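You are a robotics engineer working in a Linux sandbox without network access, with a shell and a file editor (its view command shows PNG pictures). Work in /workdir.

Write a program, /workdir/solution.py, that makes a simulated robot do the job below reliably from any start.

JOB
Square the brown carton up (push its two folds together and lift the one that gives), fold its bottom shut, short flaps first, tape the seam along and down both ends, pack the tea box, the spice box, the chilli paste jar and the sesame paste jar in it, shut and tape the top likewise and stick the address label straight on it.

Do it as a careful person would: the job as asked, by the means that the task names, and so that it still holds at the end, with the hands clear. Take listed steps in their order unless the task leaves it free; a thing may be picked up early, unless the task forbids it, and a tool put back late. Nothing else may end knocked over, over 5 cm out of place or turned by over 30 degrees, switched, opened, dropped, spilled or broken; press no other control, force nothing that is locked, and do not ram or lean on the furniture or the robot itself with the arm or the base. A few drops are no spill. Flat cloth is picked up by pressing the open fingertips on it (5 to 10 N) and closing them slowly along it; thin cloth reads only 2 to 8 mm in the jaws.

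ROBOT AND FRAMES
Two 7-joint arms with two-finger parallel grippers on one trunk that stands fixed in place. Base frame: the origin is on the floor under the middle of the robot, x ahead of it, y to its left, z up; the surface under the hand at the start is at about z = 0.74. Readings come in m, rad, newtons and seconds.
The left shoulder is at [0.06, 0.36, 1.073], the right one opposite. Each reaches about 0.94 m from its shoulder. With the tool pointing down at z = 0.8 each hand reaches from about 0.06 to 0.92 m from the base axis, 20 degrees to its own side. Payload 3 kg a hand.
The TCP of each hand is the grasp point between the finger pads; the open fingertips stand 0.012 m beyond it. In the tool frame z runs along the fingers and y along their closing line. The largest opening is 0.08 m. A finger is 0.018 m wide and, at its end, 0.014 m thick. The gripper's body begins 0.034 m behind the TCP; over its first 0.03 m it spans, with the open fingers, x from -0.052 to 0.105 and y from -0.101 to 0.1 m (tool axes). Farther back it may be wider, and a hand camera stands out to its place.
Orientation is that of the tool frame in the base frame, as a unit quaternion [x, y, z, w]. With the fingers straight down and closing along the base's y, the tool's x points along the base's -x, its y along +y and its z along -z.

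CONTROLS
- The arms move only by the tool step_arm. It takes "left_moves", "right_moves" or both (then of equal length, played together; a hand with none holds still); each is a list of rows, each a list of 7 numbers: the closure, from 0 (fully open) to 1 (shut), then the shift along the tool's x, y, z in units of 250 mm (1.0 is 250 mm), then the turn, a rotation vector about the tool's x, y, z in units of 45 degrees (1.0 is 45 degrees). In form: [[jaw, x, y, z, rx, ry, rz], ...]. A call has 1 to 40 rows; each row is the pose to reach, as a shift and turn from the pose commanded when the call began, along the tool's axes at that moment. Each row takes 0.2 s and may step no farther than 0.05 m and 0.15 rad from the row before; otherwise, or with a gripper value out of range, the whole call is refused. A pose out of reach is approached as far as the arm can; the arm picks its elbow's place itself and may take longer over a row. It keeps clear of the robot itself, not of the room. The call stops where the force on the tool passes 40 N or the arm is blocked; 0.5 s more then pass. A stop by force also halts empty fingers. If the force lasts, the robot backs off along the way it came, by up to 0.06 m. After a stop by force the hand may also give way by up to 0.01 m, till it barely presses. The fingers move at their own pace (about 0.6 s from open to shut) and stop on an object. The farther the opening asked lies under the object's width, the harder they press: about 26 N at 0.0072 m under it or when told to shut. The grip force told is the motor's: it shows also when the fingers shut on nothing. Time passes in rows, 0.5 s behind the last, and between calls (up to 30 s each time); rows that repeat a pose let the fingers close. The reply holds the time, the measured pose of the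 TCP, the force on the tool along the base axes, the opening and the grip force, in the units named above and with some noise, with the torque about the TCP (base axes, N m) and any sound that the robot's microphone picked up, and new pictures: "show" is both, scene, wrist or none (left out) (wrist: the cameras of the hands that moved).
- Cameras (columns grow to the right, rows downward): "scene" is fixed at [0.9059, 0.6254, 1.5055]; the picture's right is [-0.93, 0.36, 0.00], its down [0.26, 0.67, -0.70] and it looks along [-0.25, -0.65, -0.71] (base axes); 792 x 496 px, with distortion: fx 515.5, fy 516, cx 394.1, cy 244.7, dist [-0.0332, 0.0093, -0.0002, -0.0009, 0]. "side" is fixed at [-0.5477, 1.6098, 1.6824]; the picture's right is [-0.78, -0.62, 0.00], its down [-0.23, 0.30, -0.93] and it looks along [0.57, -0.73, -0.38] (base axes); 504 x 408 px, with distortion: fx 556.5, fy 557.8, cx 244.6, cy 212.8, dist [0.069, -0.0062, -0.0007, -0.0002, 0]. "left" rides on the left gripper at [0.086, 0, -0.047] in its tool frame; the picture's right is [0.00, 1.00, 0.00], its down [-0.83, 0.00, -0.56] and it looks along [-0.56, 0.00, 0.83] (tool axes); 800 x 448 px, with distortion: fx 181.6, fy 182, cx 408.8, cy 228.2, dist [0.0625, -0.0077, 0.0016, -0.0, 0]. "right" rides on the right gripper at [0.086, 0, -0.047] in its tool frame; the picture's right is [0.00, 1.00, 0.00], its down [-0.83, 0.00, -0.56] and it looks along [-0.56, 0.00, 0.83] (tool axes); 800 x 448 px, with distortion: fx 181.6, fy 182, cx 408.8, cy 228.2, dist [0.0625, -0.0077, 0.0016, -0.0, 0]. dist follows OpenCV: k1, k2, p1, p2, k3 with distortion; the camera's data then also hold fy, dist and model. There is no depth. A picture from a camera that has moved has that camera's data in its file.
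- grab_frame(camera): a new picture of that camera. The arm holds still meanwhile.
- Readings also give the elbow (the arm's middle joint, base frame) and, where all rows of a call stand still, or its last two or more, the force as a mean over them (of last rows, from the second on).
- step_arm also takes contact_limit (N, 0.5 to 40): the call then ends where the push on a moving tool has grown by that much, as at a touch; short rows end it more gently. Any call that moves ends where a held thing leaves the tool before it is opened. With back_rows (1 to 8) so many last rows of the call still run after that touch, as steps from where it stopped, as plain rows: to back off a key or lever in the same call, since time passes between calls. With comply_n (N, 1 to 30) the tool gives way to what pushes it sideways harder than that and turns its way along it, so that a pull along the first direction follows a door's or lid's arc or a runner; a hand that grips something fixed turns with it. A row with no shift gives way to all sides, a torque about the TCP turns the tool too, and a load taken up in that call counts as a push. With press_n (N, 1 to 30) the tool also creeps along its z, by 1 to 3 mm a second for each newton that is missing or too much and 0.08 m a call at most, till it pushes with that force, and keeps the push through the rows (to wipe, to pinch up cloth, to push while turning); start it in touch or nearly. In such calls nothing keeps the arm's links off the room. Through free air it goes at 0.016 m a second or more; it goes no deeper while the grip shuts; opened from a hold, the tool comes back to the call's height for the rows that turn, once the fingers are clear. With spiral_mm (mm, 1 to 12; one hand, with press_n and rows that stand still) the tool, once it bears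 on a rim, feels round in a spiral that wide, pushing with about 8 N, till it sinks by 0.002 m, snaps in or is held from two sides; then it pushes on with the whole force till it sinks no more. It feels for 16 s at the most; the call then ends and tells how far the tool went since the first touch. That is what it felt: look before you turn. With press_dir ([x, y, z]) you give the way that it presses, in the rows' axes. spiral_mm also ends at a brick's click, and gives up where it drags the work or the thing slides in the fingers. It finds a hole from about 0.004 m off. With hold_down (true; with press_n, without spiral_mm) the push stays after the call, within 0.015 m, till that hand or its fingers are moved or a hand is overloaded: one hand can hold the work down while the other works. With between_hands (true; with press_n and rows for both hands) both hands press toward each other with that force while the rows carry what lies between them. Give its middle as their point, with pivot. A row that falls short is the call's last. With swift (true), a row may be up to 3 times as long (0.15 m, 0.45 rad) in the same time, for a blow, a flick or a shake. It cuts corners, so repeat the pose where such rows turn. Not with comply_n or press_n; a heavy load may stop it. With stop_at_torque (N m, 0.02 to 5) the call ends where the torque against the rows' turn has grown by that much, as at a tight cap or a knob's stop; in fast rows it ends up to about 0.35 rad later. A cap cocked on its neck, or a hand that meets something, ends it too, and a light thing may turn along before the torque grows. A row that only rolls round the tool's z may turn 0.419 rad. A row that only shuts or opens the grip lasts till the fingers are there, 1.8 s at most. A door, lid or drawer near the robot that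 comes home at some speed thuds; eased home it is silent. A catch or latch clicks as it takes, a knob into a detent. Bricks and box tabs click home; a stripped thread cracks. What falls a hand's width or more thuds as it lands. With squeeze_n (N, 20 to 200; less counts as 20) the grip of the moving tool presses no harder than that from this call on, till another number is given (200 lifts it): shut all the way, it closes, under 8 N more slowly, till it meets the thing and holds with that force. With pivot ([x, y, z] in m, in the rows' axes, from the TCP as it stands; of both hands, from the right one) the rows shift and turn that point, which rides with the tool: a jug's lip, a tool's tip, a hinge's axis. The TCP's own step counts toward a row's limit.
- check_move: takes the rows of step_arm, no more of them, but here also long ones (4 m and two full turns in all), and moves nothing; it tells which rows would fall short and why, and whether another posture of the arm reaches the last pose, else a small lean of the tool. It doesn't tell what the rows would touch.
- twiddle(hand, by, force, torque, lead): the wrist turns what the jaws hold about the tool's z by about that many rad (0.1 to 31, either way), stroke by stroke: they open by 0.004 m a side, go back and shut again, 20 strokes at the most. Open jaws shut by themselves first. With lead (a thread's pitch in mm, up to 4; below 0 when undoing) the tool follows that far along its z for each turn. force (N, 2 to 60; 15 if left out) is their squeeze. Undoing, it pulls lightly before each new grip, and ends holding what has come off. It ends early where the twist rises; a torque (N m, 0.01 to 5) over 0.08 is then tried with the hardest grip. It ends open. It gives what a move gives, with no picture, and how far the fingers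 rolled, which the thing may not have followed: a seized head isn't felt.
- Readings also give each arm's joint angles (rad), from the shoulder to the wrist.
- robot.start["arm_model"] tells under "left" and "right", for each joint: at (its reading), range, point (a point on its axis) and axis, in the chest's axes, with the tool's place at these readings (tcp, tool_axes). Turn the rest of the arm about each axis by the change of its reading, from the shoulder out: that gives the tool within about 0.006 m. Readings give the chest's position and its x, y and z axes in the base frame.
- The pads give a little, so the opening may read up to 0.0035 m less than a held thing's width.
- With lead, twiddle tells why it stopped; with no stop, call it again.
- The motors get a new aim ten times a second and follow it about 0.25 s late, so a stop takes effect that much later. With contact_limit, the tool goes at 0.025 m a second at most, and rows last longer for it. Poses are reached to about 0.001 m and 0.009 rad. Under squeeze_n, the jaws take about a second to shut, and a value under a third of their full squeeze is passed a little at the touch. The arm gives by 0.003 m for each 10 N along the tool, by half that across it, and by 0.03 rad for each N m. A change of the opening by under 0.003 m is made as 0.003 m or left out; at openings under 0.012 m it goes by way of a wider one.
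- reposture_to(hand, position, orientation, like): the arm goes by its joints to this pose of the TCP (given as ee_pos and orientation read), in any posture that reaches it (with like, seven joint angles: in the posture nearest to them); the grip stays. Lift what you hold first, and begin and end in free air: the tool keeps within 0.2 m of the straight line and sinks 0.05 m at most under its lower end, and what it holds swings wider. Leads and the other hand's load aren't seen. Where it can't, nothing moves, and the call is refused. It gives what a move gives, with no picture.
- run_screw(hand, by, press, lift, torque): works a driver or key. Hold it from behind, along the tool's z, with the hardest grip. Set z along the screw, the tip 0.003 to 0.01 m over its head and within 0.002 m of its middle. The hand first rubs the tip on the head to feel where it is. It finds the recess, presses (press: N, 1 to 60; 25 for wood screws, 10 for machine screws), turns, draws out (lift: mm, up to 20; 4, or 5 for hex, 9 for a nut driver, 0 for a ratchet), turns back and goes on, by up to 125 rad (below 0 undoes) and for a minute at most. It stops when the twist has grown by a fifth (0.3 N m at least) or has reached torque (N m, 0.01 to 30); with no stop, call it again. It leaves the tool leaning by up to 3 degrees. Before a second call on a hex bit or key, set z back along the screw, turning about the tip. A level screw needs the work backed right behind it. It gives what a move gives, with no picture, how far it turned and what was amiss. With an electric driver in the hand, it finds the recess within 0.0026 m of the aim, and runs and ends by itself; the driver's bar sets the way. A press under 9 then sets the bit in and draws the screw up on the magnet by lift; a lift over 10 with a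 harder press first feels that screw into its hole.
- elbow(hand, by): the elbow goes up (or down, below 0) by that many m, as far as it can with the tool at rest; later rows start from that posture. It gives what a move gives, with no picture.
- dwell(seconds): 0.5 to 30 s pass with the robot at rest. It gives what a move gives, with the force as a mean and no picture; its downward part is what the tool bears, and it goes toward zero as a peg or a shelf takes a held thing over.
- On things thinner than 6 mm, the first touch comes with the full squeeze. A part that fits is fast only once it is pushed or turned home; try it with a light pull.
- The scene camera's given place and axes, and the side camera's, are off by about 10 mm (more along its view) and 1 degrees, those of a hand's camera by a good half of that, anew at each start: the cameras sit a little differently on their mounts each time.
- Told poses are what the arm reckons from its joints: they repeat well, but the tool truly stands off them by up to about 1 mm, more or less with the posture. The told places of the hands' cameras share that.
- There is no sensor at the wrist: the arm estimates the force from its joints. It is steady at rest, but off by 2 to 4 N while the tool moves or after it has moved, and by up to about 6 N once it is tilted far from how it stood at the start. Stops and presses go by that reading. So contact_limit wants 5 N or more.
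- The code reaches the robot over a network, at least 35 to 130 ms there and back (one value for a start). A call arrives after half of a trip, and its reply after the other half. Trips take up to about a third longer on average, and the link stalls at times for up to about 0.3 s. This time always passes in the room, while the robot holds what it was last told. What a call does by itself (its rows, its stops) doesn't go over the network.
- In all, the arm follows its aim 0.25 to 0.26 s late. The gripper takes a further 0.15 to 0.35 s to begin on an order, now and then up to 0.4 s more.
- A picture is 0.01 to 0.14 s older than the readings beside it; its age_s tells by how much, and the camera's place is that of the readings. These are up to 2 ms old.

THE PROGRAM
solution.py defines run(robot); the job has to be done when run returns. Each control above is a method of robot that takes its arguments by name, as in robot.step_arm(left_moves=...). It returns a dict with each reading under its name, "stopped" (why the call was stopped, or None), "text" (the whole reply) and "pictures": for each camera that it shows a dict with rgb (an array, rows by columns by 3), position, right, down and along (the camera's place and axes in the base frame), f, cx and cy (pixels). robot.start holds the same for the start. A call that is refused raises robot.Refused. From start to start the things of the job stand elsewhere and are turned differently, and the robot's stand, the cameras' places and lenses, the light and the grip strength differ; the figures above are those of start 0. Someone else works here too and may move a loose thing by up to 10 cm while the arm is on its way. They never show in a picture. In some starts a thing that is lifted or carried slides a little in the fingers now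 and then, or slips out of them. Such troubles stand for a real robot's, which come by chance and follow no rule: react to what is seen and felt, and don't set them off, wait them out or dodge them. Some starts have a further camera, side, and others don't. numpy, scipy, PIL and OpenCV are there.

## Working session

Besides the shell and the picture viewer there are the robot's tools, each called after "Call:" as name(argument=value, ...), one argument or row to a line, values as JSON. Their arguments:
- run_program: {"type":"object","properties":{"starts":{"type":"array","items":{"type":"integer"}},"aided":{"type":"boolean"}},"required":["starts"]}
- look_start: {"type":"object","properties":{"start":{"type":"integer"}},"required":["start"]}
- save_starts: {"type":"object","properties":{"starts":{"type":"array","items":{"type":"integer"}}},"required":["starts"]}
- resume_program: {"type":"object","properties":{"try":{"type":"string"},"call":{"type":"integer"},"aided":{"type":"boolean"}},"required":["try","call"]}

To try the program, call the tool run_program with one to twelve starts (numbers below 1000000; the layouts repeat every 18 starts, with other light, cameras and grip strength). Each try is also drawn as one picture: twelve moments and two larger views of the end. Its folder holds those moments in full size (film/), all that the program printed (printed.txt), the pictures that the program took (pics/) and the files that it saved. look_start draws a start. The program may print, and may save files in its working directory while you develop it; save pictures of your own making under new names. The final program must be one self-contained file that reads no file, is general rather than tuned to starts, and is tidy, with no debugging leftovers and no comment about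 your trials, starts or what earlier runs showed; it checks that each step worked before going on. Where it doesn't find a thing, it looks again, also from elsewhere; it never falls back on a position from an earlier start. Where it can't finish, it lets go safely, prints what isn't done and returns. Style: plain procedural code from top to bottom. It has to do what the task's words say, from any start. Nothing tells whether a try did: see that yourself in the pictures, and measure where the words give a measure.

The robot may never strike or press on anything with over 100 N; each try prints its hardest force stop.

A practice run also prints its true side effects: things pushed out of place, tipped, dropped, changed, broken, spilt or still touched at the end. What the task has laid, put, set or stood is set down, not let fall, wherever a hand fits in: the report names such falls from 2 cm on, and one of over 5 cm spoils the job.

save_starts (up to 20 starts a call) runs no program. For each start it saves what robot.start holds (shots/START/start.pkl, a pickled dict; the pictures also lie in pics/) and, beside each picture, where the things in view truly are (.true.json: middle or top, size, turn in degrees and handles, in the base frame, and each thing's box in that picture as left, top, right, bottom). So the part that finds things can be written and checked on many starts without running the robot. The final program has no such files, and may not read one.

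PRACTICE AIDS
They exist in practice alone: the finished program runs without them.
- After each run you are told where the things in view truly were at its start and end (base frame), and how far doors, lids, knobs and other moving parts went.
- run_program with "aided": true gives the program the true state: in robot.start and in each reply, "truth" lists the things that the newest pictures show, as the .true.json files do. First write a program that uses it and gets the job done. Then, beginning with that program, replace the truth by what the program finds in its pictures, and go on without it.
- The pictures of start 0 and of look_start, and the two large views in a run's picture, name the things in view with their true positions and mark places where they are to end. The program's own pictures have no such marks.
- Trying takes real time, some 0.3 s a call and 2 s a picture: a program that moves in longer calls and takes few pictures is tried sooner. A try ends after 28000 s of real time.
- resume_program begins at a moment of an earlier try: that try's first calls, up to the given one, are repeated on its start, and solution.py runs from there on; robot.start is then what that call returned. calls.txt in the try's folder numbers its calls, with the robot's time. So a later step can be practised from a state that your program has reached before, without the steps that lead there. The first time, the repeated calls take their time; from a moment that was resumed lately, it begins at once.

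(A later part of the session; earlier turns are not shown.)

Call:
run_program(
  starts=[19,25,27],
  aided=true,
)

```text
start 19: the program ran to its end; ended at 129 s after 53 calls; force stops 1, the hardest at 59 N; side effects: order chilli is still touched; picture: runs/028_start19/film.png
truly, at the start (base frame, m): brown carton middle [0.618, -0.026, 0.742], turned -105.0 degrees; tea box middle [0.678, 0.196, 0.777], turned -18.0 degrees; brown carton inside top [0.575, -0.015, 0.818], turned -105.0 degrees; spice box middle [0.817, 0.13, 0.775], turned -100.0 degrees; chilli paste jar middle [0.463, 0.158, 0.777], turned 2.0 degrees; sesame paste jar middle [0.793, -0.057, 0.773], turned -4.0 degrees; address label middle [0.855, -0.383, 0.815], turned -80.0 degrees; brown carton back top flap middle [0.666, -0.193, 0.751], turned to 0.0 degrees (shut 90.0, open 0.0); red tape gun middle [0.59, -0.48, 0.769], turned 15.0 degrees; brown carton back wall middle [0.58, -0.171, 0.751], turned to 178.0 degrees (shut 90.0, open 0.0); brown carton left bottom flap middle [0.544, 0.025, 0.748], turned to 0.0 degrees (shut 90.0, open 0.0); brown carton right bottom flap middle [0.49, -0.179, 0.744], turned to -0.0 degrees (shut 90.0, open 0.0); brown carton back bottom flap middle [0.494, -0.148, 0.751], turned to 0.0 degrees (shut 90.0, open 0.0); brown carton front bottom flap middle [0.532, -0.003, 0.742], turned to 0.0 degrees (shut 90.0, open 0.0); brown carton left wall middle [0.626, 0.003, 0.748], turned to 2.0 degrees (shut 90.0, open 0.0); label feeder middle [0.88, -0.379, 0.777], turned -80.0 degrees
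truly, at the end (base frame, m): brown carton middle [0.562, 0.028, 0.742], turned -90.0 degrees; tea box middle [0.68, 0.202, 0.777], turned -21.0 degrees; brown carton inside top [0.518, 0.028, 0.818], turned -90.0 degrees; spice box middle [0.815, 0.131, 0.775], turned -101.0 degrees; chilli paste jar middle [0.463, 0.157, 0.777], turned 2.0 degrees; sesame paste jar middle [0.793, -0.057, 0.773], turned -4.0 degrees; address label middle [0.855, -0.383, 0.815], turned -80.0 degrees; brown carton right wall middle [0.562, -0.152, 0.744], turned to 2.0 degrees (shut 90.0, open 0.0); brown carton left wall middle [0.562, 0.058, 0.748], turned to 2.0 degrees (shut 90.0, open 0.0); brown carton back wall middle [0.562, -0.122, 0.751], turned to 178.0 degrees (shut 90.0, open 0.0); brown carton right bottom flap middle [0.477, -0.152, 0.744], turned to -0.0 degrees (shut 90.0, open 0.0); brown carton right top flap middle [0.647, -0.152, 0.744], turned to -0.0 degrees (shut 90.0, open 0.0); brown carton left top flap middle [0.647, 0.058, 0.748], turned to 0.0 degrees (shut 90.0, open 0.0); brown carton left bottom flap middle [0.477, 0.059, 0.748], turned to 0.0 degrees (shut 90.0, open 0.0); brown carton back bottom flap middle [0.473, -0.121, 0.751], turned to 0.0 degrees (shut 90.0, open 0.0); brown carton back top flap middle [0.651, -0.122, 0.751], turned to 0.0 degrees (shut 90.0, open 0.0)
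truly, parts that move: brown carton back top flap turns from 90 (shut) to 0 (open) degrees: 0 at the start, 0 to 0 on the way, 0 at the end; brown carton back wall turns from 90 (shut) to 0 (open) degrees: 178 at the start, 178 to 178 on the way, 178 at the end; brown carton left bottom flap turns from 90 (shut) to 0 (open) degrees: 0 at the start, 0 to 0 on the way, 0 at the end; brown carton right bottom flap turns from 90 (shut) to 0 (open) degrees: -0 at the start, -0 to -0 on the way, -0 at the end; brown carton back bottom flap turns from 90 (shut) to 0 (open) degrees: 0 at the start, 0 to 0 on the way, 0 at the end; brown carton front bottom flap turns from 90 (shut) to 0 (open) degrees: 0 at the start, 0 to 0 on the way, 0 at the end; brown carton left wall turns from 90 (shut) to 0 (open) degrees: 2 at the start, 2 to 2 on the way, 2 at the end; brown carton front top flap turns from 90 (shut) to 0 (open) degrees: 0 at the start, 0 to 0 on the way, 0 at the end

start 25: the program ran to its end; ended at 131 s after 54 calls; force stops 1, the hardest at 54 N; side effects: order sesame is still touched; picture: runs/028_start25/film.png
truly, at the start (base frame, m): brown carton middle [0.52, 0.027, 0.742], turned -2.0 degrees; tea box middle [0.438, 0.341, 0.777], turned -123.0 degrees; brown carton inside top [0.518, -0.017, 0.818], turned -2.0 degrees; spice box middle [0.753, 0.223, 0.775], turned -30.0 degrees; chilli paste jar middle [0.63, 0.232, 0.777], turned -170.0 degrees; sesame paste jar middle [0.513, 0.245, 0.773], turned -112.0 degrees; address label middle [0.714, -0.24, 0.815], turned -102.0 degrees; label feeder middle [0.74, -0.245, 0.777], turned -102.0 degrees; brown carton back bottom flap middle [0.666, -0.067, 0.751], turned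 to 0.0 degrees (shut 90.0, open 0.0); brown carton front bottom flap middle [0.516, -0.061, 0.742], turned to 0.0 degrees (shut 90.0, open 0.0); brown carton right bottom flap middle [0.696, -0.064, 0.744], turned to -0.0 degrees (shut 90.0, open 0.0); brown carton left bottom flap middle [0.487, -0.056, 0.748], turned to 0.0 degrees (shut 90.0, open 0.0); red tape gun middle [0.616, -0.419, 0.769], turned 7.0 degrees; brown carton left top flap middle [0.493, 0.113, 0.748], turned to 0.0 degrees (shut 90.0, open 0.0); brown carton back wall middle [0.67, 0.022, 0.751], turned to 178.0 degrees (shut 90.0, open 0.0); brown carton front top flap middle [0.523, 0.116, 0.742], turned to 0.0 degrees (shut 90.0, open 0.0)
truly, at the end (base frame, m): brown carton middle [0.56, 0.159, 0.742], turned -89.0 degrees; tea box middle [0.44, 0.341, 0.777], turned -123.0 degrees; brown carton inside top [0.515, 0.159, 0.819], turned -89.0 degrees; spice box middle [0.773, 0.219, 0.775], turned -15.0 degrees; chilli paste jar middle [0.713, 0.2, 0.777], turned 174.0 degrees; sesame paste jar middle [0.572, 0.303, 0.773], turned -55.0 degrees; address label middle [0.714, -0.24, 0.815], turned -102.0 degrees; brown carton right wall middle [0.562, -0.021, 0.744], turned to 2.0 degrees (shut 90.0, open 0.0); brown carton left wall middle [0.559, 0.189, 0.748], turned to 2.0 degrees (shut 90.0, open 0.0); brown carton back wall middle [0.561, 0.009, 0.751], turned to 178.0 degrees (shut 90.0, open 0.0); brown carton right top flap middle [0.647, -0.02, 0.744], turned to -0.0 degrees (shut 90.0, open 0.0); brown carton right bottom flap middle [0.477, -0.022, 0.744], turned to -0.1 degrees (shut 90.0, open 0.0); brown carton left top flap middle [0.644, 0.19, 0.748], turned to 0.4 degrees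 (shut 90.0, open 0.0); brown carton left bottom flap middle [0.474, 0.188, 0.748], turned to 0.0 degrees (shut 90.0, open 0.0); brown carton back top flap middle [0.65, 0.01, 0.751], turned to 0.0 degrees (shut 90.0, open 0.0); brown carton back bottom flap middle [0.473, 0.008, 0.751], turned to 0.5 degrees (shut 90.0, open 0.0)
truly, parts that move: brown carton back bottom flap turns from 90 (shut) to 0 (open) degrees: 0 at the start, 0 to 0.5 on the way, 0.5 at the end; brown carton front bottom flap turns from 90 (shut) to 0 (open) degrees: 0 at the start, 0 to 0 on the way, 0 at the end; brown carton right bottom flap turns from 90 (shut) to 0 (open) degrees: -0 at the start, -0.1 to -0 on the way, -0.1 at the end; brown carton left bottom flap turns from 90 (shut) to 0 (open) degrees: 0 at the start, 0 to 0 on the way, 0 at the end; brown carton left top flap turns from 90 (shut) to 0 (open) degrees: 0 at the start, 0 to 0.4 on the way, 0.4 at the end; brown carton back wall turns from 90 (shut) to 0 (open) degrees: 178 at the start, 178 to 178 on the way, 178 at the end; brown carton front top flap turns from 90 (shut) to 0 (open) degrees: 0 at the start, 0 to 0 on the way, -0 at the end; brown carton back top flap turns from 90 (shut) to 0 (open) degrees: 0 at the start, 0 to 0 on the way, 0 at the end

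start 27: the program ran to its end; ended at 126 s after 53 calls; force stops 1, the hardest at 99 N; side effects: none; picture: runs/028_start27/film.png
truly, at the start (base frame, m): brown carton middle [0.627, 0.03, 0.742], turned -71.0 degrees; tea box middle [0.671, 0.327, 0.777], turned -81.0 degrees; brown carton inside top [0.585, 0.015, 0.818], turned -71.0 degrees; spice box middle [0.637, 0.213, 0.775], turned 142.0 degrees; chilli paste jar middle [0.866, 0.182, 0.777], turned -15.0 degrees; sesame paste jar middle [0.759, 0.247, 0.773], turned 84.0 degrees; address label middle [0.916, -0.255, 0.815], turned -91.0 degrees; brown carton back bottom flap middle [0.592, -0.141, 0.751], turned to 0.0 degrees (shut 90.0, open 0.0); brown carton back wall middle [0.676, -0.112, 0.751], turned to 178.0 degrees (shut 90.0, open 0.0); brown carton front bottom flap middle [0.543, 0.001, 0.742], turned to 0.0 degrees (shut 90.0, open 0.0); brown carton left bottom flap middle [0.537, 0.03, 0.748], turned to 0.0 degrees (shut 90.0, open 0.0); red tape gun middle [0.709, -0.31, 0.769], turned 17.0 degrees; brown carton left wall middle [0.617, 0.058, 0.748], turned to 2.0 degrees (shut 90.0, open 0.0); brown carton back top flap middle [0.76, -0.083, 0.751], turned to 0.0 degrees (shut 90.0, open 0.0); brown carton front top flap middle [0.711, 0.059, 0.742], turned to 0.0 degrees (shut 90.0, open 0.0); brown carton left top flap middle [0.698, 0.086, 0.748], turned to 0.0 degrees (shut 90.0, open 0.0)
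truly, at the end (base frame, m): brown carton middle [0.63, 0.161, 0.742], turned -89.0 degrees; tea box middle [0.69, 0.353, 0.777], turned -68.0 degrees; brown carton inside top [0.585, 0.16, 0.818], turned -89.0 degrees; spice box middle [0.663, 0.303, 0.775], turned 120.0 degrees; chilli paste jar middle [0.867, 0.182, 0.777], turned -15.0 degrees; sesame paste jar middle [0.78, 0.267, 0.773], turned 58.0 degrees; address label middle [0.916, -0.255, 0.815], turned -91.0 degrees; brown carton left wall middle [0.629, 0.191, 0.748], turned to 2.0 degrees (shut 90.0, open 0.0); brown carton right wall middle [0.632, -0.019, 0.744], turned to 2.0 degrees (shut 90.0, open 0.0); brown carton back wall middle [0.631, 0.011, 0.751], turned to 178.0 degrees (shut 90.0, open 0.0); brown carton left top flap middle [0.714, 0.192, 0.748], turned to 0.0 degrees (shut 90.0, open 0.0); brown carton right top flap middle [0.717, -0.018, 0.744], turned to -0.0 degrees (shut 90.0, open 0.0); brown carton right bottom flap middle [0.547, -0.02, 0.744], turned to -0.0 degrees (shut 90.0, open 0.0); brown carton left bottom flap middle [0.544, 0.19, 0.748], turned to 0.0 degrees (shut 90.0, open 0.0); brown carton back top flap middle [0.72, 0.012, 0.751], turned to 0.0 degrees (shut 90.0, open 0.0); brown carton back bottom flap middle [0.542, 0.01, 0.751], turned to 0.0 degrees (shut 90.0, open 0.0)
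truly, parts that move: brown carton back bottom flap turns from 90 (shut) to 0 (open) degrees: 0 at the start, 0 to 0 on the way, 0 at the end; brown carton back wall turns from 90 (shut) to 0 (open) degrees: 178 at the start, 178 to 178 on the way, 178 at the end; brown carton front bottom flap turns from 90 (shut) to 0 (open) degrees: 0 at the start, 0 to 0.1 on the way, 0.1 at the end; brown carton left bottom flap turns from 90 (shut) to 0 (open) degrees: 0 at the start, 0 to 0 on the way, 0 at the end; brown carton left wall turns from 90 (shut) to 0 (open) degrees: 2 at the start, 2 to 2 on the way, 2 at the end; brown carton back top flap turns from 90 (shut) to 0 (open) degrees: 0 at the start, 0 to 0 on the way, 0 at the end; brown carton front top flap turns from 90 (shut) to 0 (open) degrees: 0 at the start, 0 to 0 on the way, -0 at the end; brown carton left top flap turns from 90 (shut) to 0 (open) degrees: 0 at the start, 0 to 0 on the way, 0 at the end
```

```bash
cd /workdir && ls && wc -l src/*.py dev/* && cat src/a_base.py src/b_cam.py
```

```text
__pycache__
b.py
cam.py
dev
kin.py
lg.sh
mk.sh
mont.py
mounts.pkl
off.py
out.sh
pics
runs
shots
solution.py
src
start0
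t1.py
t2.py
t3.py
t4.py
truth.py
  185 src/a_base.py
  145 src/b_cam.py
  133 src/c_see.py
  143 src/d_things.py
  549 src/e_steps.py
   55 dev/devtail.py
   12 dev/e1.py
   17 dev/e2.py
   14 dev/e3.py
   14 dev/e4.py
   11 dev/e5.py
  128 dev/lib0.py
   16 dev/survey.py
    9 dev/tail.py
   16 dev/tp.py
 1447 total
"""Sets up the flat carton, tapes its bottom, packs it, tapes its top and sticks the label on it.

Lengths are in metres, angles in degrees, places in the base frame.
"""
import cv2
import numpy as np
from scipy.optimize import least_squares
from scipy.spatial.transform import Rotation

TABLE = 0.74
HANDS = ('left', 'right')
SIDE = {'left': 1, 'right': -1}
X, Y, Z = np.eye(3)

state = {}


# ---------------------------------------------------------------- geometry

def vec(*values):
    return np.array(values, float)


def unit(v):
    return v / np.linalg.norm(v, axis=-1, keepdims=True)


def sin(angle):
    return np.sin(np.radians(angle))


def cos(angle):
    return np.cos(np.radians(angle))


def wrap(angle, period=360):
    return (angle + period / 2) % period - period / 2


def rot(axis, angle):
    return Rotation.from_rotvec(axis * np.radians(angle)).as_matrix()


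def down(yaw=0):
    """Tool axes with the fingers pointing down; at yaw 0 the hand camera is on the robot's side."""
    return rot(Z, yaw) @ np.diag([-1.0, 1.0, -1.0])


def bearing(hand, point):
    """Direction of a point as seen from that arm's shoulder."""
    return np.degrees(np.arctan2(point[1] - 0.36 * SIDE[hand], point[0] - 0.06))


# ---------------------------------------------------------------- moving

def measured(hand):
    reply = state['reply']
    return vec(*reply[hand + '_ee_pos']), Rotation.from_quat(reply[hand + '_orientation']).as_matrix()


def force(hand):
    return vec(*state['reply'][hand + '_wrist_force'])


def opening(hand):
    return state['reply'][hand + '_width']


def aim(hand):
    """The (position, axes, jaw) that the hand was last told to take."""
    return state['aim'][hand]


def accept_pose(hand):
    state['aim'][hand] = (*measured(hand), aim(hand)[2])


def interpolate(paths, speed, turn):
    """Cuts the hands' waypoints into rows of equal number; None in a waypoint keeps that value."""
    now = {hand: aim(hand) for hand in paths}
    rows = {hand: [] for hand in paths}
    for index in range(max(map(len, paths.values()))):
        goals, turns, count = {}, {}, 1
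        for hand, path in paths.items():
            given = (*path[min(index, len(path) - 1)], None, None)
            goals[hand] = tuple(old if new is None else new for old, new in zip(now[hand], given))
            turns[hand] = Rotation.from_matrix(now[hand][1].T @ goals[hand][1]).as_rotvec()
            count = max(count, np.linalg.norm(goals[hand][0] - now[hand][0]) / min(0.049, 0.2 * speed),
                        np.linalg.norm(turns[hand]) / min(0.145, 0.2 * turn))
        for share in np.linspace(0, 1, int(np.ceil(count - 1e-6)) + 1)[1:]:
            for hand, (position, axes, _) in now.items():
                rows[hand].append((position + share * (goals[hand][0] - position),
                                   axes @ Rotation.from_rotvec(share * turns[hand]).as_matrix(), goals[hand][2]))
        now = goals
    return rows


def try_move(left=None, right=None, speed=0.22, turn=0.72, hold=0, show=None, **options):
    """Moves the hands through waypoints (position, axes, jaw). Returns why they stopped short, or None."""
    paths = {hand: [path] if isinstance(path, tuple) else path
             for hand, path in zip(HANDS, (left, right)) if path is not None}
    rows = {hand: poses + poses[-1:] * hold for hand, poses in interpolate(paths, speed, turn).items()}
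    while any(rows.values()):
        steps = {}
        for hand, poses in rows.items():
            origin, base, _ = aim(hand)
            steps[hand] = np.array([[jaw, *(base.T @ (position - origin) / 0.25),
                                     *(Rotation.from_matrix(base.T @ axes).as_rotvec(degrees=True) / 45)]
                                    for position, axes, jaw in poses[:40]])
        count = min(np.cumprod(np.linalg.norm(step[:, 4:], axis=1) < 2.9).sum() for step in steps.values())
        arguments = {hand + '_moves': step[:count].tolist() for hand, step in steps.items()}
        for hand, poses in rows.items():
            state['aim'][hand], rows[hand] = poses[count - 1], poses[count:]
        if show and not any(rows.values()):
            arguments['show'] = show
        reply = state['reply'] = state['robot'].step_arm(**arguments, **options)
        stopped = reply['stopped'] or ('a pose was out of reach' if 'out of reach' in reply['text'] else None)
        if stopped:
            for hand in rows:
                accept_pose(hand)
            return stopped
    return None


def move(**arguments):
    stopped = try_move(**arguments)
    if stopped:
        raise RuntimeError(stopped)


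def move_both(path, **arguments):
    """Moves each hand through the waypoints that path(hand) gives."""
    move(**{hand: path(hand) for hand in HANDS}, **arguments)


def shifted(pose, by, jaw=None):
    return pose[0] + by, pose[1], pose[2] if jaw is None else jaw


def at_height(pose, height):
    return shifted(pose, Z * (height - pose[0][2]))


def heading(axes):
    return np.degrees(np.arctan2(-axes[1, 0], -axes[0, 0]))


def twist(hand, position, axes):
    """How far a downward hand's last joint is from the middle of its range, which ends at 164 degrees."""
    return wrap(heading(axes) - bearing(hand, position) + 45 * SIDE[hand])


def stretch(hand, position, axes):
    """Distance from the shoulder to the wrist, which cannot pass 0.72."""
    arm = position - 0.207 * axes[:, 2] - vec(0.06, 0.36 * SIDE[hand], 1.073)
    return np.linalg.norm(arm - 0.088 * unit(arm - (arm @ axes[:, 2]) * axes[:, 2]))


def route(hand, goal):
    """Waypoints to a goal that turn a downward hand the way its last joint allows."""
    position, axes, _ = aim(hand)
    turn = twist(hand, *goal[:2]) + bearing(hand, goal[0]) - twist(hand, position, axes) - bearing(hand, position)
    return [((position + goal[0]) / 2, down(heading(axes) + turn / 2), goal[2]), goal] if abs(turn) > 150 else [goal]


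def relax(hand):
    """Brings the elbow back over the arm where it has wandered sideways. The hand must be in free air."""
    position, axes, _ = aim(hand)
    if abs(state['reply'][hand + '_joint angles'][2]) < 0.55:
        return
    like = [np.radians(-SIDE[hand] * bearing(hand, position)), 0.2, 0, 1.9, 0, 1.0,
            np.radians(SIDE[hand] * twist(hand, position, axes) - 45)]
    try:
        state['reply'] = state['robot'].reposture_to(hand=hand, position=position.tolist(), like=list(map(float, like)),
                                                     orientation=Rotation.from_matrix(axes).as_quat().tolist())
    except state['robot'].Refused:
        return
    if state['reply']['stopped']:
        accept_pose(hand)


def begin(robot):
    state.clear()
    state.update(robot=robot, reply=robot.start, mount={hand: np.zeros(6) for hand in HANDS})
    state['aim'] = {hand: (*measured(hand), 0.0) for hand in HANDS}


# ---------------------------------------------------------------- hand cameras

def block(low, high):
    """The eight corners of an axis-parallel block."""
    return np.array([[x, y, z] for x in (low[0], high[0]) for y in (low[1], high[1]) for z in (low[2], high[2])])


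def drum(x, y, radius, low, high):
    """Points on the two rims of an upright cylinder."""
    return np.array([[x + radius * cos(a), y + radius * sin(a), z] for a in range(0, 360, 15) for z in (low, high)])


def hand_solids(hand):
    """Generous convex solids around the fingers, the gripper's body, the camera and the wrist."""
    position, axes = measured(hand)
    half = opening(hand) / 2
    finger = np.vstack([block((-0.012, half - 0.003, 0.015), (0.012, half + 0.018, -0.01)),
                        block((-0.014, half - 0.003, -0.025), (0.014, half + 0.03, -0.04))])
    solids = [finger, finger * [1, -1, 1], block((-0.055, -0.105, -0.036), (0.034, 0.105, -0.13)),
              block((0.1, -0.03, -0.05), (0.12, 0.03, -0.12)), drum(0, 0, 0.06, -0.11, -0.28)]
    return [position + solid @ axes.T for solid in solids]


def camera(view):
    """Place and axes (right, down, along) of a view, corrected for how the camera sits on its mount."""
    error = state['mount'][view['hand']]
    return view['place'] + view['axes'] @ error[:3], view['axes'] @ Rotation.from_rotvec(error[3:]).as_matrix()


def project(view, points):
    local = (points - view['camera'][0]) @ view['camera'][1]
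    return local[..., :2] / np.maximum(local[..., 2:], 0.004) * view['focal'] + view['centre']


def draw(view, solids):
    """Mask of the pixels that the convex solids cover."""
    mask = np.zeros(view['rgb'].shape[:2], np.uint8)
    for solid in solids:
        if ((solid - view['camera'][0]) @ view['camera'][1][:, 2]).min() > 0.004:
            cv2.fillConvexPoly(mask, cv2.convexHull(np.int32(project(view, solid) * 16)), 1, shift=4)
    return mask > 0


def update_view(view):
    view['camera'] = camera(view)
    view['clear'] = view['covered'] & ~draw(view, view['hands'])


def take_views(hands):
    """The undistorted pictures of these hands' cameras from the last reply."""
    views = []
    for hand in hands:
        picture = state['reply']['pictures'][hand]
        lens = np.array([[picture['f'], 0, picture['cx']], [0, picture.get('fy', picture['f']), picture['cy']], [0, 0, 1]])
        size = picture['rgb'].shape[1::-1]
        u, v = cv2.initUndistortRectifyMap(lens, vec(*picture.get('dist', [0] * 5)), None, lens, size, cv2.CV_32FC1)
        axes = Rotation.from_matrix(np.column_stack([picture[key] for key in ('right', 'down', 'along')])).as_matrix()
        views.append(dict(hand=hand, place=vec(*picture['position']), axes=axes, focal=np.diag(lens)[:2],
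                          centre=lens[:2, 2], rgb=cv2.remap(np.ascontiguousarray(picture['rgb']), u, v, cv2.INTER_CUBIC),
                          covered=(u > 1) & (v > 2) & (u < size[0] - 2) & (v < size[1] - 2),
                          hands=hand_solids('left') + hand_solids('right')))
        update_view(views[-1])
    return views


def look(**poses):
    """Moves the named hands to these poses and returns their views."""
    move(**{hand: route(hand, pose) for hand, pose in poses.items()}, hold=1, show='wrist')
    for hand in poses:
        if aim(hand)[2] < 1:
            accept_pose(hand)
    return take_views(poses)


def sample(view, image, points):
    """An image's values where a grid of points falls in the view."""
    pixels = np.float32(np.clip(project(view, points), -9, 9999))
    return cv2.remap(np.float32(image), pixels[..., 0], pixels[..., 1], cv2.INTER_LINEAR)


def features(view, axes):
    """Directions (camera axes) and descriptors of the features seen when the view is turned to look along axes."""
    steps = np.arange(-400, 400) / 230
    grid = np.stack([*np.meshgrid(steps, steps[100:-100]), np.ones((600, 800))], -1) @ axes.T + view['camera'][0]
    grey = np.uint8(255 * (sample(view, view['rgb'][..., 1], grid) / 255) ** 0.7)
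    usable = cv2.erode(np.uint8(sample(view, view['clear'], grid) > 0.99), np.ones((13, 13), np.uint8))
    sift = cv2.SIFT_create(600, contrastThreshold=0.02, enable_precise_upscale=True)
    points = {point.pt: cv2.KeyPoint(*point.pt, point.size, 0, 0, point.octave)
              for point in sift.detect(grey, usable) if point.size < 12}
    if len(points) < 3:
        return None
    points, descriptors = sift.compute(grey, list(points.values()))
    directions = np.array([[(point.pt[0] - 400) / 230, (point.pt[1] - 300) / 230, 1] for point in points])
    return unit(directions) @ axes.T @ view['camera'][1], descriptors


def match_features(views):
    """Features seen in two views, as arrays of both views' numbers and of both directions."""
    numbers, directions = [], []
    for tilt in (0, -55, 70):
        found = [(number, *seen) for number, view in enumerate(views) if (seen := features(view, rot(Y, tilt) @ down(90)))]
        for count, (first, rays, descriptors) in enumerate(found):
            for second, other_rays, other_descriptors in found[:count]:
                for best, runner_up in cv2.BFMatcher().knnMatch(descriptors, other_descriptors, 2):
                    if best.distance < 0.7 * runner_up.distance:
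                        numbers.append((first, second))
                        directions.append((rays[best.queryIdx], other_rays[best.trainIdx]))
    return np.array(numbers), np.array(directions)


def calibrate(views, matches, flat=None):
    """Finds how both cameras sit on their mounts, and returns the places of the features.

    The two rays to a feature must meet and, where the flat carton's pose is given, its print must lie at its true height.
    """
    numbers, directions = matches
    spread = np.tile([0.005] * 3 + [0.01] * 3, 2)

    def meet(errors):
        state['mount'] = dict(zip(HANDS, np.split(errors * spread, 2)))
        places, axes = (np.array(part)[numbers] for part in zip(*map(camera, views)))
        a, b = np.einsum('nkij,nkj->kni', axes, directions)
        base, normal = places[:, 1] - places[:, 0], np.cross(a, b)
        angles = (normal * unit(base)).sum(1) / np.sqrt(2.02 - (a * unit(base)).sum(1) ** 2 - (b * unit(base)).sum(1) ** 2)
        depth = (np.cross(base, b) * normal).sum(1) / ((normal ** 2).sum(1) + 1e-9)
        return angles, places[:, 0] + a * depth[:, None], np.linalg.norm(normal, axis=1)

    def misses(errors):
        angles, points, _ = meet(errors)
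        return np.concatenate([angles, 1.5 * (points[printed, 2] - TABLE - 0.0125), errors * 0.0007])

    errors = np.concatenate([state['mount'][hand] for hand in HANDS]) / spread
    angles, points, parallax = meet(errors)
    printed = np.zeros(len(angles), bool)
    if flat is not None:
        local = (points - placed([0, -0.075, 0.0125], flat)) @ rot(Z, flat[2])
        printed = (abs(local) < [0.045, 0.08, 0.025]).all(1) & (abs(angles) < 0.004) & (parallax > 0.3)
    for scale in (0.01, 0.004, 0.002):
        errors = least_squares(misses, errors, loss='cauchy', f_scale=scale, max_nfev=30).x
    angles, points, parallax = meet(errors)
    for view in views:
        update_view(view)
    return points[(abs(angles) < 0.003) & (parallax > 0.2)]
```

```bash
cd /workdir && cat src/c_see.py src/d_things.py
```

```text
# ---------------------------------------------------------------- finding things

# Ranges of log(red / green), log(green / blue) and brightness, all relative to the grey table top.
# Overexposed pixels count as brightness 8.
COLOURS = {
    'brown': ((0.13, 0.33), (0.19, 0.50), (0.25, 9)),
    'green': ((-2, -0.17), (0.07, 2), (0, 9)),
    'yellow': ((0.14, 0.36), (0.58, 3), (0.4, 9)),
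    'gold': ((-0.08, 0.19), (0.20, 0.80), (0.6, 9)),
    'glare': ((-0.15, 0.2), (-0.15, 0.8), (7, 9)),
    'red': ((0.45, 3), (-0.3, 0.4), (0.2, 9)),
    'orange': ((0.29, 0.56), (0.42, 1.2), (0.2, 9)),
    'reddish': ((0.22, 3), (-0.3, 3), (0.2, 9)),
    'yellowish': ((-0.08, 3), (0.19, 3), (0.2, 9)),
    'black': ((-0.2, 0.25), (-0.3, 0.3), (-1, 0.6)),
    'white': ((-0.05, 0.09), (-0.04, 0.13), (1.35, 9)),
    'table': ((-0.18, 0.09), (-0.15, 0.14), (0.45, 9)),
}


def balance(views):
    """Takes each camera's colour cast and brightness from the grey table ahead of the robot."""
    state['grey'] = {}
    for hand in HANDS:
        pixels = np.vstack([view['rgb'][draw(view, [block((0.55, -0.4, TABLE), (0.75, 0.2, TABLE))]) & view['clear']]
                            for view in views if view['hand'] == hand]) + 1.0
        pixels = pixels[np.ptp(pixels, axis=1) < 0.3 * pixels.max(1)]
        state['grey'][hand] = np.median(pixels / pixels[:, 1:2], 0) * np.median(pixels[:, 1])


def likeness(view, colours):
    """For each pixel, from 0 to 1, how well it fits any of the named colours."""
    if colours not in view:
        image = cv2.GaussianBlur(np.float32(view['rgb'] / state['grey'][view['hand']]), (0, 0), 0.7) + 0.04
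        brightness = np.where(view['rgb'][..., 1] > 228, 8, image.max(2))
        values = np.log(image[..., 0] / image[..., 1]), np.log(image[..., 1] / image[..., 2]), brightness
        view[colours] = np.max([np.min([np.clip(0.5 + np.minimum(value - low, high - value) / soft, 0, 1)
                                        for value, (low, high), soft in zip(values, COLOURS[name], (0.06, 0.1, 0.3))], 0)
                                for name in colours.split()], 0)
    return view[colours]


def agreement(views, colours, points):
    """The mean likeness of a grid of points over the views that see them."""
    total = sum(sample(view, likeness(view, colours) * view['clear'], points) for view in views)
    return (total + 0.03) / (sum(sample(view, view['clear'], points) for view in views) + 0.1)


def level_grid(xs, ys, height):
    return np.stack([*np.meshgrid(xs, ys, indexing='ij'), np.full((len(xs), len(ys)), height)], -1)


def placed(points, pose):
    """Points of a thing that stands on the table at pose (x, y, yaw)."""
    return np.asarray(points) @ rot(Z, pose[2]).T + vec(pose[0], pose[1], TABLE)


def search(views, probes, around, reach, yaws, step=0.004):
    """The pose within reach at which every probe (colours, points of the thing) shows its colours, and its score."""
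    margin = int(max(np.linalg.norm(points[:, :2], axis=1).max() for _, points in probes) / step) + 2
    xs, ys = (around[i] + step * np.arange(-int(reach / step) - margin, int(reach / step) + margin + 1) for i in (0, 1))
    layers = {(colours, height): agreement(views, colours, level_grid(xs, ys, TABLE + height))
              for colours, points in probes for height in set(points[:, 2].round(3))}
    size, best = len(xs) - 2 * margin, (None, -1)
    for yaw in yaws:
        score = 1
        for colours, points in probes:
            cells = np.rint(points @ rot(Z, yaw).T / step).astype(int) + margin
            score = score * sum(layers[colours, height][i:i + size, j:j + size]
                                for (i, j, _), height in zip(cells, points[:, 2].round(3))) / len(points)
        score = cv2.GaussianBlur(score, (0, 0), 1) ** (1 / len(probes))
        if score.max() > best[1]:
            i, j = np.unravel_index(score.argmax(), score.shape)
            best = vec(xs[i + margin], ys[j + margin], yaw), score.max()
    return best


def find_outline(view, solids, colours, span):
    """Follows the solids' outline and looks up to span pixels across it for the edge at which the colours end.

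    Returns the edge points as rows (two corner numbers, share between them, normal, pixel) and how many were tried.
    """
    corners, spots, first = project(view, np.vstack(solids)), [], 0
    for solid in solids:
        hull = first + cv2.convexHull(np.float32(corners[first:first + len(solid)]), returnPoints=False)[:, 0]
        for i, j in zip(hull, np.roll(hull, -1)):
            length = np.linalg.norm(corners[j] - corners[i])
            if 0.7 < length < 1500:
                count = int(length / 4) + 1
                spots += [(i, j, (k + 0.5) / count, *((corners[j] - corners[i])[::-1] * [1, -1] / length)) for k in range(count)]
        first += len(solid)
    if not spots:
        return np.zeros((0, 7)), 0
    spots = np.array(spots)
    middle = corners[spots[:, 0].astype(int)] * (1 - spots[:, 2:3]) + corners[spots[:, 1].astype(int)] * spots[:, 2:3]
    offsets = np.arange(-span - 4, span + 4.1, 0.5)
    line = np.float32(np.clip(middle[:, None] + offsets[:, None] * spots[:, None, 3:5], -9, 9999))
    covered, clear, like, rgb = (cv2.remap(np.float32(image), line[..., 0], line[..., 1], cv2.INTER_LINEAR)
                                 for image in (draw(view, solids), view['clear'], likeness(view, colours), view['rgb']))
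    tried = (covered[:, (offsets >= 2.5) & (offsets <= 4)].max(1) < 0.5) & (clear[:, abs(offsets) < 5].min(1) > 0.9)
    ends = cv2.filter2D(like, -1, np.array([[1] * 6 + [0] * 5 + [-1] * 6]) / 6)
    slope = np.linalg.norm(cv2.filter2D(rgb, -1, np.array([[1, 2, 2, 0, -2, -2, -1]]) / 5), axis=2)
    peak = (slope >= np.roll(slope, 1, 1)) & (slope > np.roll(slope, -1, 1)) & (abs(offsets) <= span) & (ends > 0.35)
    score = peak * ends * np.sqrt(slope) / (1 + (offsets / span) ** 2)
    found = np.flatnonzero(tried & (score.max(1) > 0))
    best = score[found].argmax(1)
    before, at, after = (slope[found, best + k] for k in (-1, 0, 1))
    shift = offsets[best] + 0.25 * (before - after) / (before - 2 * at + after - 1e-9)
    return np.column_stack([spots[found], middle[found] + shift[:, None] * spots[found, 3:5]]), tried.sum()


def fit(views, shape, colours, guess, spread, spans=(10, 6, 3, 3)):
    """Adjusts the values given to shape() till its outline lies on the edges seen.

    Returns the values and the share of the outline that the pictures confirm.
    """
    guess, spread, change, share = vec(*guess), vec(*spread), np.zeros(len(guess)), 0
    for span in spans:
        edges = [find_outline(view, shape(guess + change * spread), colours, span) for view in views]

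        def misses(trial):
            points, gaps = np.vstack(shape(guess + trial * spread)), []
            for view, (edge, _) in zip(views, edges):
                a, b = project(view, points)[edge[:, :2].T.astype(int)]
                gaps.append(((a + (b - a) * edge[:, 2:3] - edge[:, 5:]) * edge[:, 3:5]).sum(1))
            return np.concatenate([trial, *gaps])

        result = least_squares(misses, change, loss='cauchy', f_scale=span / 3, max_nfev=15)
        change = result.x
        share = (abs(result.fun[len(guess):]) < 2).sum() / max(20, sum(tried for _, tried in edges))
    return guess + change * spread, share


# Goods: length, width (across which they are gripped), height, and the colours of body, top and outline.
GOODS = {
    'tea box': (0.070, 0.048, 0.075, 'green', 'green', 'green'),
    'spice box': (0.062, 0.040, 0.070, 'yellow', 'yellow', 'yellowish'),
    'chilli paste jar': (0.054, 0.054, 0.074, 'red', 'gold glare', 'reddish yellowish glare'),
    'sesame paste jar': (0.052, 0.052, 0.066, 'black', 'gold glare', 'black yellowish glare'),
}


def good_solid(name):
    length, width, height = GOODS[name][:3]
    if length == width:
        return drum(0, 0, width / 2, 0, height)
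    return block((-length / 2, -width / 2, 0), (length / 2, width / 2, height))


def find_good(views, name, around, reach):
    """Pose of one of the goods, its length along the yaw, or None."""
    length, width, height, body, top, outline = GOODS[name]
    solid = good_solid(name)
    probes = [(top, solid[1::2] * [0.75, 0.75, 1]), (body, solid[1::2] * [0.7, 0.7, 0.15])]
    pose, score = search(views, probes, around, reach, [0] if length == width else range(0, 180, 10), 0.003)
    pose, share = fit(views, lambda values: [placed(solid, values)], outline, pose, (0.02, 0.02, 20), (8, 5, 3, 3))
    state['note'] = score, share
    return pose if score > 0.3 and share > 0.35 else None


def find_flat(views, around, reach):
    """Pose of the flat carton's middle; at yaw 0 its bottom flaps point at the robot."""
    inside = level_grid(np.linspace(-0.118, 0.118, 6), np.linspace(-0.173, 0.173, 8), 0.01).reshape(-1, 3)
    pose, score = search(views, [('brown', inside)], around, reach, range(-90, 90, 3))
    writing = level_grid(np.linspace(-0.02, 0.03, 20), np.linspace(-0.13, -0.02, 40), 0.0125)
    redness = [1 - agreement(views, 'brown', placed(writing, pose + [0, 0, turn])).mean() for turn in (0, 180)]
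    pose[2] = wrap(pose[2] + 180 * np.argmax(redness))
    sheets = [block((-0.126, -0.03, 0), (0.126, 0.18, 0.0033)), block((-0.122, -0.18, 0.003), (0.122, -0.03, 0.006)),
              block((-0.122, 0.03, 0.007), (0.122, 0.18, 0.009)), block((-0.126, -0.18, 0.009), (0.126, 0.03, 0.0125))]
    pose, share = fit(views, lambda values: [placed(sheet, values) for sheet in sheets], 'brown', pose, (0.02, 0.02, 10))
    state['note'] = score, share, *redness
    return pose if score > 0.6 and share > 0.4 else None


# The tape gun's handle and roll, as it lies on its side.
GUN = [np.vstack([block((-0.151, -0.028, 0.016), (-0.03, -0.006, 0.042)), block((-0.151, -0.025, 0.013), (-0.03, -0.009, 0.045))]),
       drum(0.037, 0.0095, 0.0538, 0.004, 0.054)]


def find_gun(views, around, reach):
    """Pose of the tape gun lying on its side, its roller toward the yaw."""
    probes = [('red', level_grid(np.linspace(-0.145, -0.045, 8), [-0.022, -0.012], 0.035).reshape(-1, 3)),
              ('orange', drum(0.037, 0.01, 0.047, 0.05, 0.05))]
    pose, score = search(views, probes, around, reach, range(-180, 180, 3))
    pose, share = fit(views, lambda values: [placed(part, values) for part in GUN], 'reddish yellowish', pose, (0.02, 0.02, 10))
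    state['note'] = score, share
    return pose if score > 0.4 and share > 0.35 else None


def find_label(views, around, reach):
    """Pose of the label on its feeder; the end that overhangs points against the yaw."""
    probes = [('white', level_grid(np.linspace(-0.052, 0.052, 7), [-0.033, 0, 0.033], 0.075).reshape(-1, 3)),
              ('black', level_grid(np.linspace(-0.02, 0.075, 5), [-0.052, 0.052], 0.06).reshape(-1, 3))]
    pose, score = search(views, probes, around, reach, range(-180, 180, 5), 0.003)
    sheet = block((-0.057, -0.038, 0.075), (0.057, 0.038, 0.075))[::2]
    pose, share = fit(views, lambda values: [placed(sheet, values)], 'white', pose, (0.02, 0.02, 10), (6, 4, 3))
    feeder = block((-0.033, -0.06, 0), (0.085, 0.06, 0.074))
    edges = [sum(len(find_outline(view, [placed(feeder, pose + [0, 0, turn])], 'black', 2)[0]) for view in views)
             for turn in (0, 180)]
    pose[2] = wrap(pose[2] + 180 * np.argmax(edges))
    state['note'] = score, share
    return pose if score > 0.4 and share > 0.35 else None


def find_table_edge(views, y):
    """The x at which the table begins, near this y."""
    xs = np.arange(0.2, 0.75, 0.004)
    share = agreement(views, 'table', level_grid(xs, y + np.arange(-0.3, 0.3, 0.004), TABLE)).mean(1)
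    rise = np.convolve(share, [1] * 4 + [0.0] + [-1] * 4, 'same') + np.convolve(share, [0.3] * 12 + [0] + [-0.3] * 12, 'same')
    return xs[12 + rise[12:-12].argmax()]


def find_tube(views, around):
    """Pose of the wall that the opened carton lies on, and the angle to which its short walls are raised."""
    def shape(values):
        lower, upper = vec(0, 0, 0.0017), vec(0, -0.152 * cos(values[3]), 0.0017 + 0.152 * sin(values[3]))
        long, short = block((-0.126, -0.105, -0.0017), (0.126, 0.105, 0.0017)), block((-0.122, -0.108, 0), (0.122, 0.108, 0))
        return [placed(part, values) for part in (long + lower, long + upper, np.vstack([short + lower, short + upper]))]

    fits = []
    for raised in (85, 60, 35, 8):
        corners = np.vstack(shape((0, 0, 0, raised))[:2])[::2] - Z * TABLE
        pose, _ = search(views, [('brown', 0.9 * corners + 0.1 * corners.mean(0))], around, 0.12, around[2] + np.arange(-30, 31, 5))
        fits.append(fit(views, shape, 'brown', (*pose, raised), (0.03, 0.03, 10, 20), (14, 10, 6, 3, 3)))
        if fits[-1][1] > 0.8:
            break
    values, share = max(fits, key=lambda entry: entry[1])
    state['note'] = (share,)
    return values if share > 0.5 else None


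# Half the carton's length and width, from its middle to the middle of a wall.
LONG, SHORT = 0.1065, 0.0765
FLAPS = {'left': Y, 'right': -Y, 'far': X, 'near': -X}


def hinge(flap):
    """Distance of an upper flap's hinge from the standing carton's axis, and its height over the table."""
    long_flap = state['carton']['lengthwise'] == (flap in HANDS)
    return (SHORT if long_flap else LONG), state['carton']['middle'] + (0.051 if long_flap else 0.047)


def carton_panels(values):
    """The standing carton's solids for (x, y, yaw, skew, sway of the flaps it stands on, four upper flap angles)."""
    middle, half = state['carton']['middle'], vec(hinge('far')[0], hinge('left')[0]) + 0.0015
    solids = [block((*-half, middle - 0.05), (*half, middle + 0.048))]
    for (flap, outward), angle in zip(FLAPS.items(), values[5:]):
        distance, height = hinge(flap)
        panels = [(height, Z * cos(angle) - outward * sin(angle))]
        if middle > 0.1:
            panels.append((2 * middle - height, unit(abs(outward) * sin(values[4]) * (distance == SHORT) - Z)))
        for level, along in panels:
            across, width = np.cross(outward, Z), LONG + SHORT - distance - 0.003
            solids.append(outward * distance + Z * level + block((0, -width, -0.0017), (0.075, width, 0.0017))
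                          @ [along, across, np.cross(along, across)])
    return [placed(solid + np.outer(solid[:, 1], X) * sin(values[3]), values) for solid in solids]


def find_carton(views):
    """Updates what is known of the standing carton. Tells whether it was seen as expected."""
    carton = state['carton']
    angles = [carton['flaps'][flap] for flap in FLAPS]
    spread, spans = (0.02, 0.02, 8, 3, 3, *[15] * 4), (12, 8, 5, 3, 3)
    values, share = fit(views, carton_panels, 'brown orange', (*carton['pose'], 0, 0, *angles), spread, spans)
    if share < 0.8:
        corners = np.vstack([0.85 * solid + 0.15 * solid.mean(0) for solid in carton_panels((0, 0, 0, 0, 0, *angles))])
        corners[:, 2] = (corners[:, 2] - TABLE).round(2)
        pose, _ = search(views, [('brown orange', corners)], carton['pose'], 0.13, carton['pose'][2] + np.arange(-40, 41, 5))
        values, share = max((values, share), fit(views, carton_panels, 'brown orange', (*pose, 0, 0, *angles), spread, spans),
                            key=lambda entry: entry[1])
    state['note'] = (share, values[4] / 100)
    if share > 0.55:
        carton.update(pose=values[:3], skew=values[3], flaps=dict(zip(FLAPS, values[5:])))
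    return share > 0.55
```

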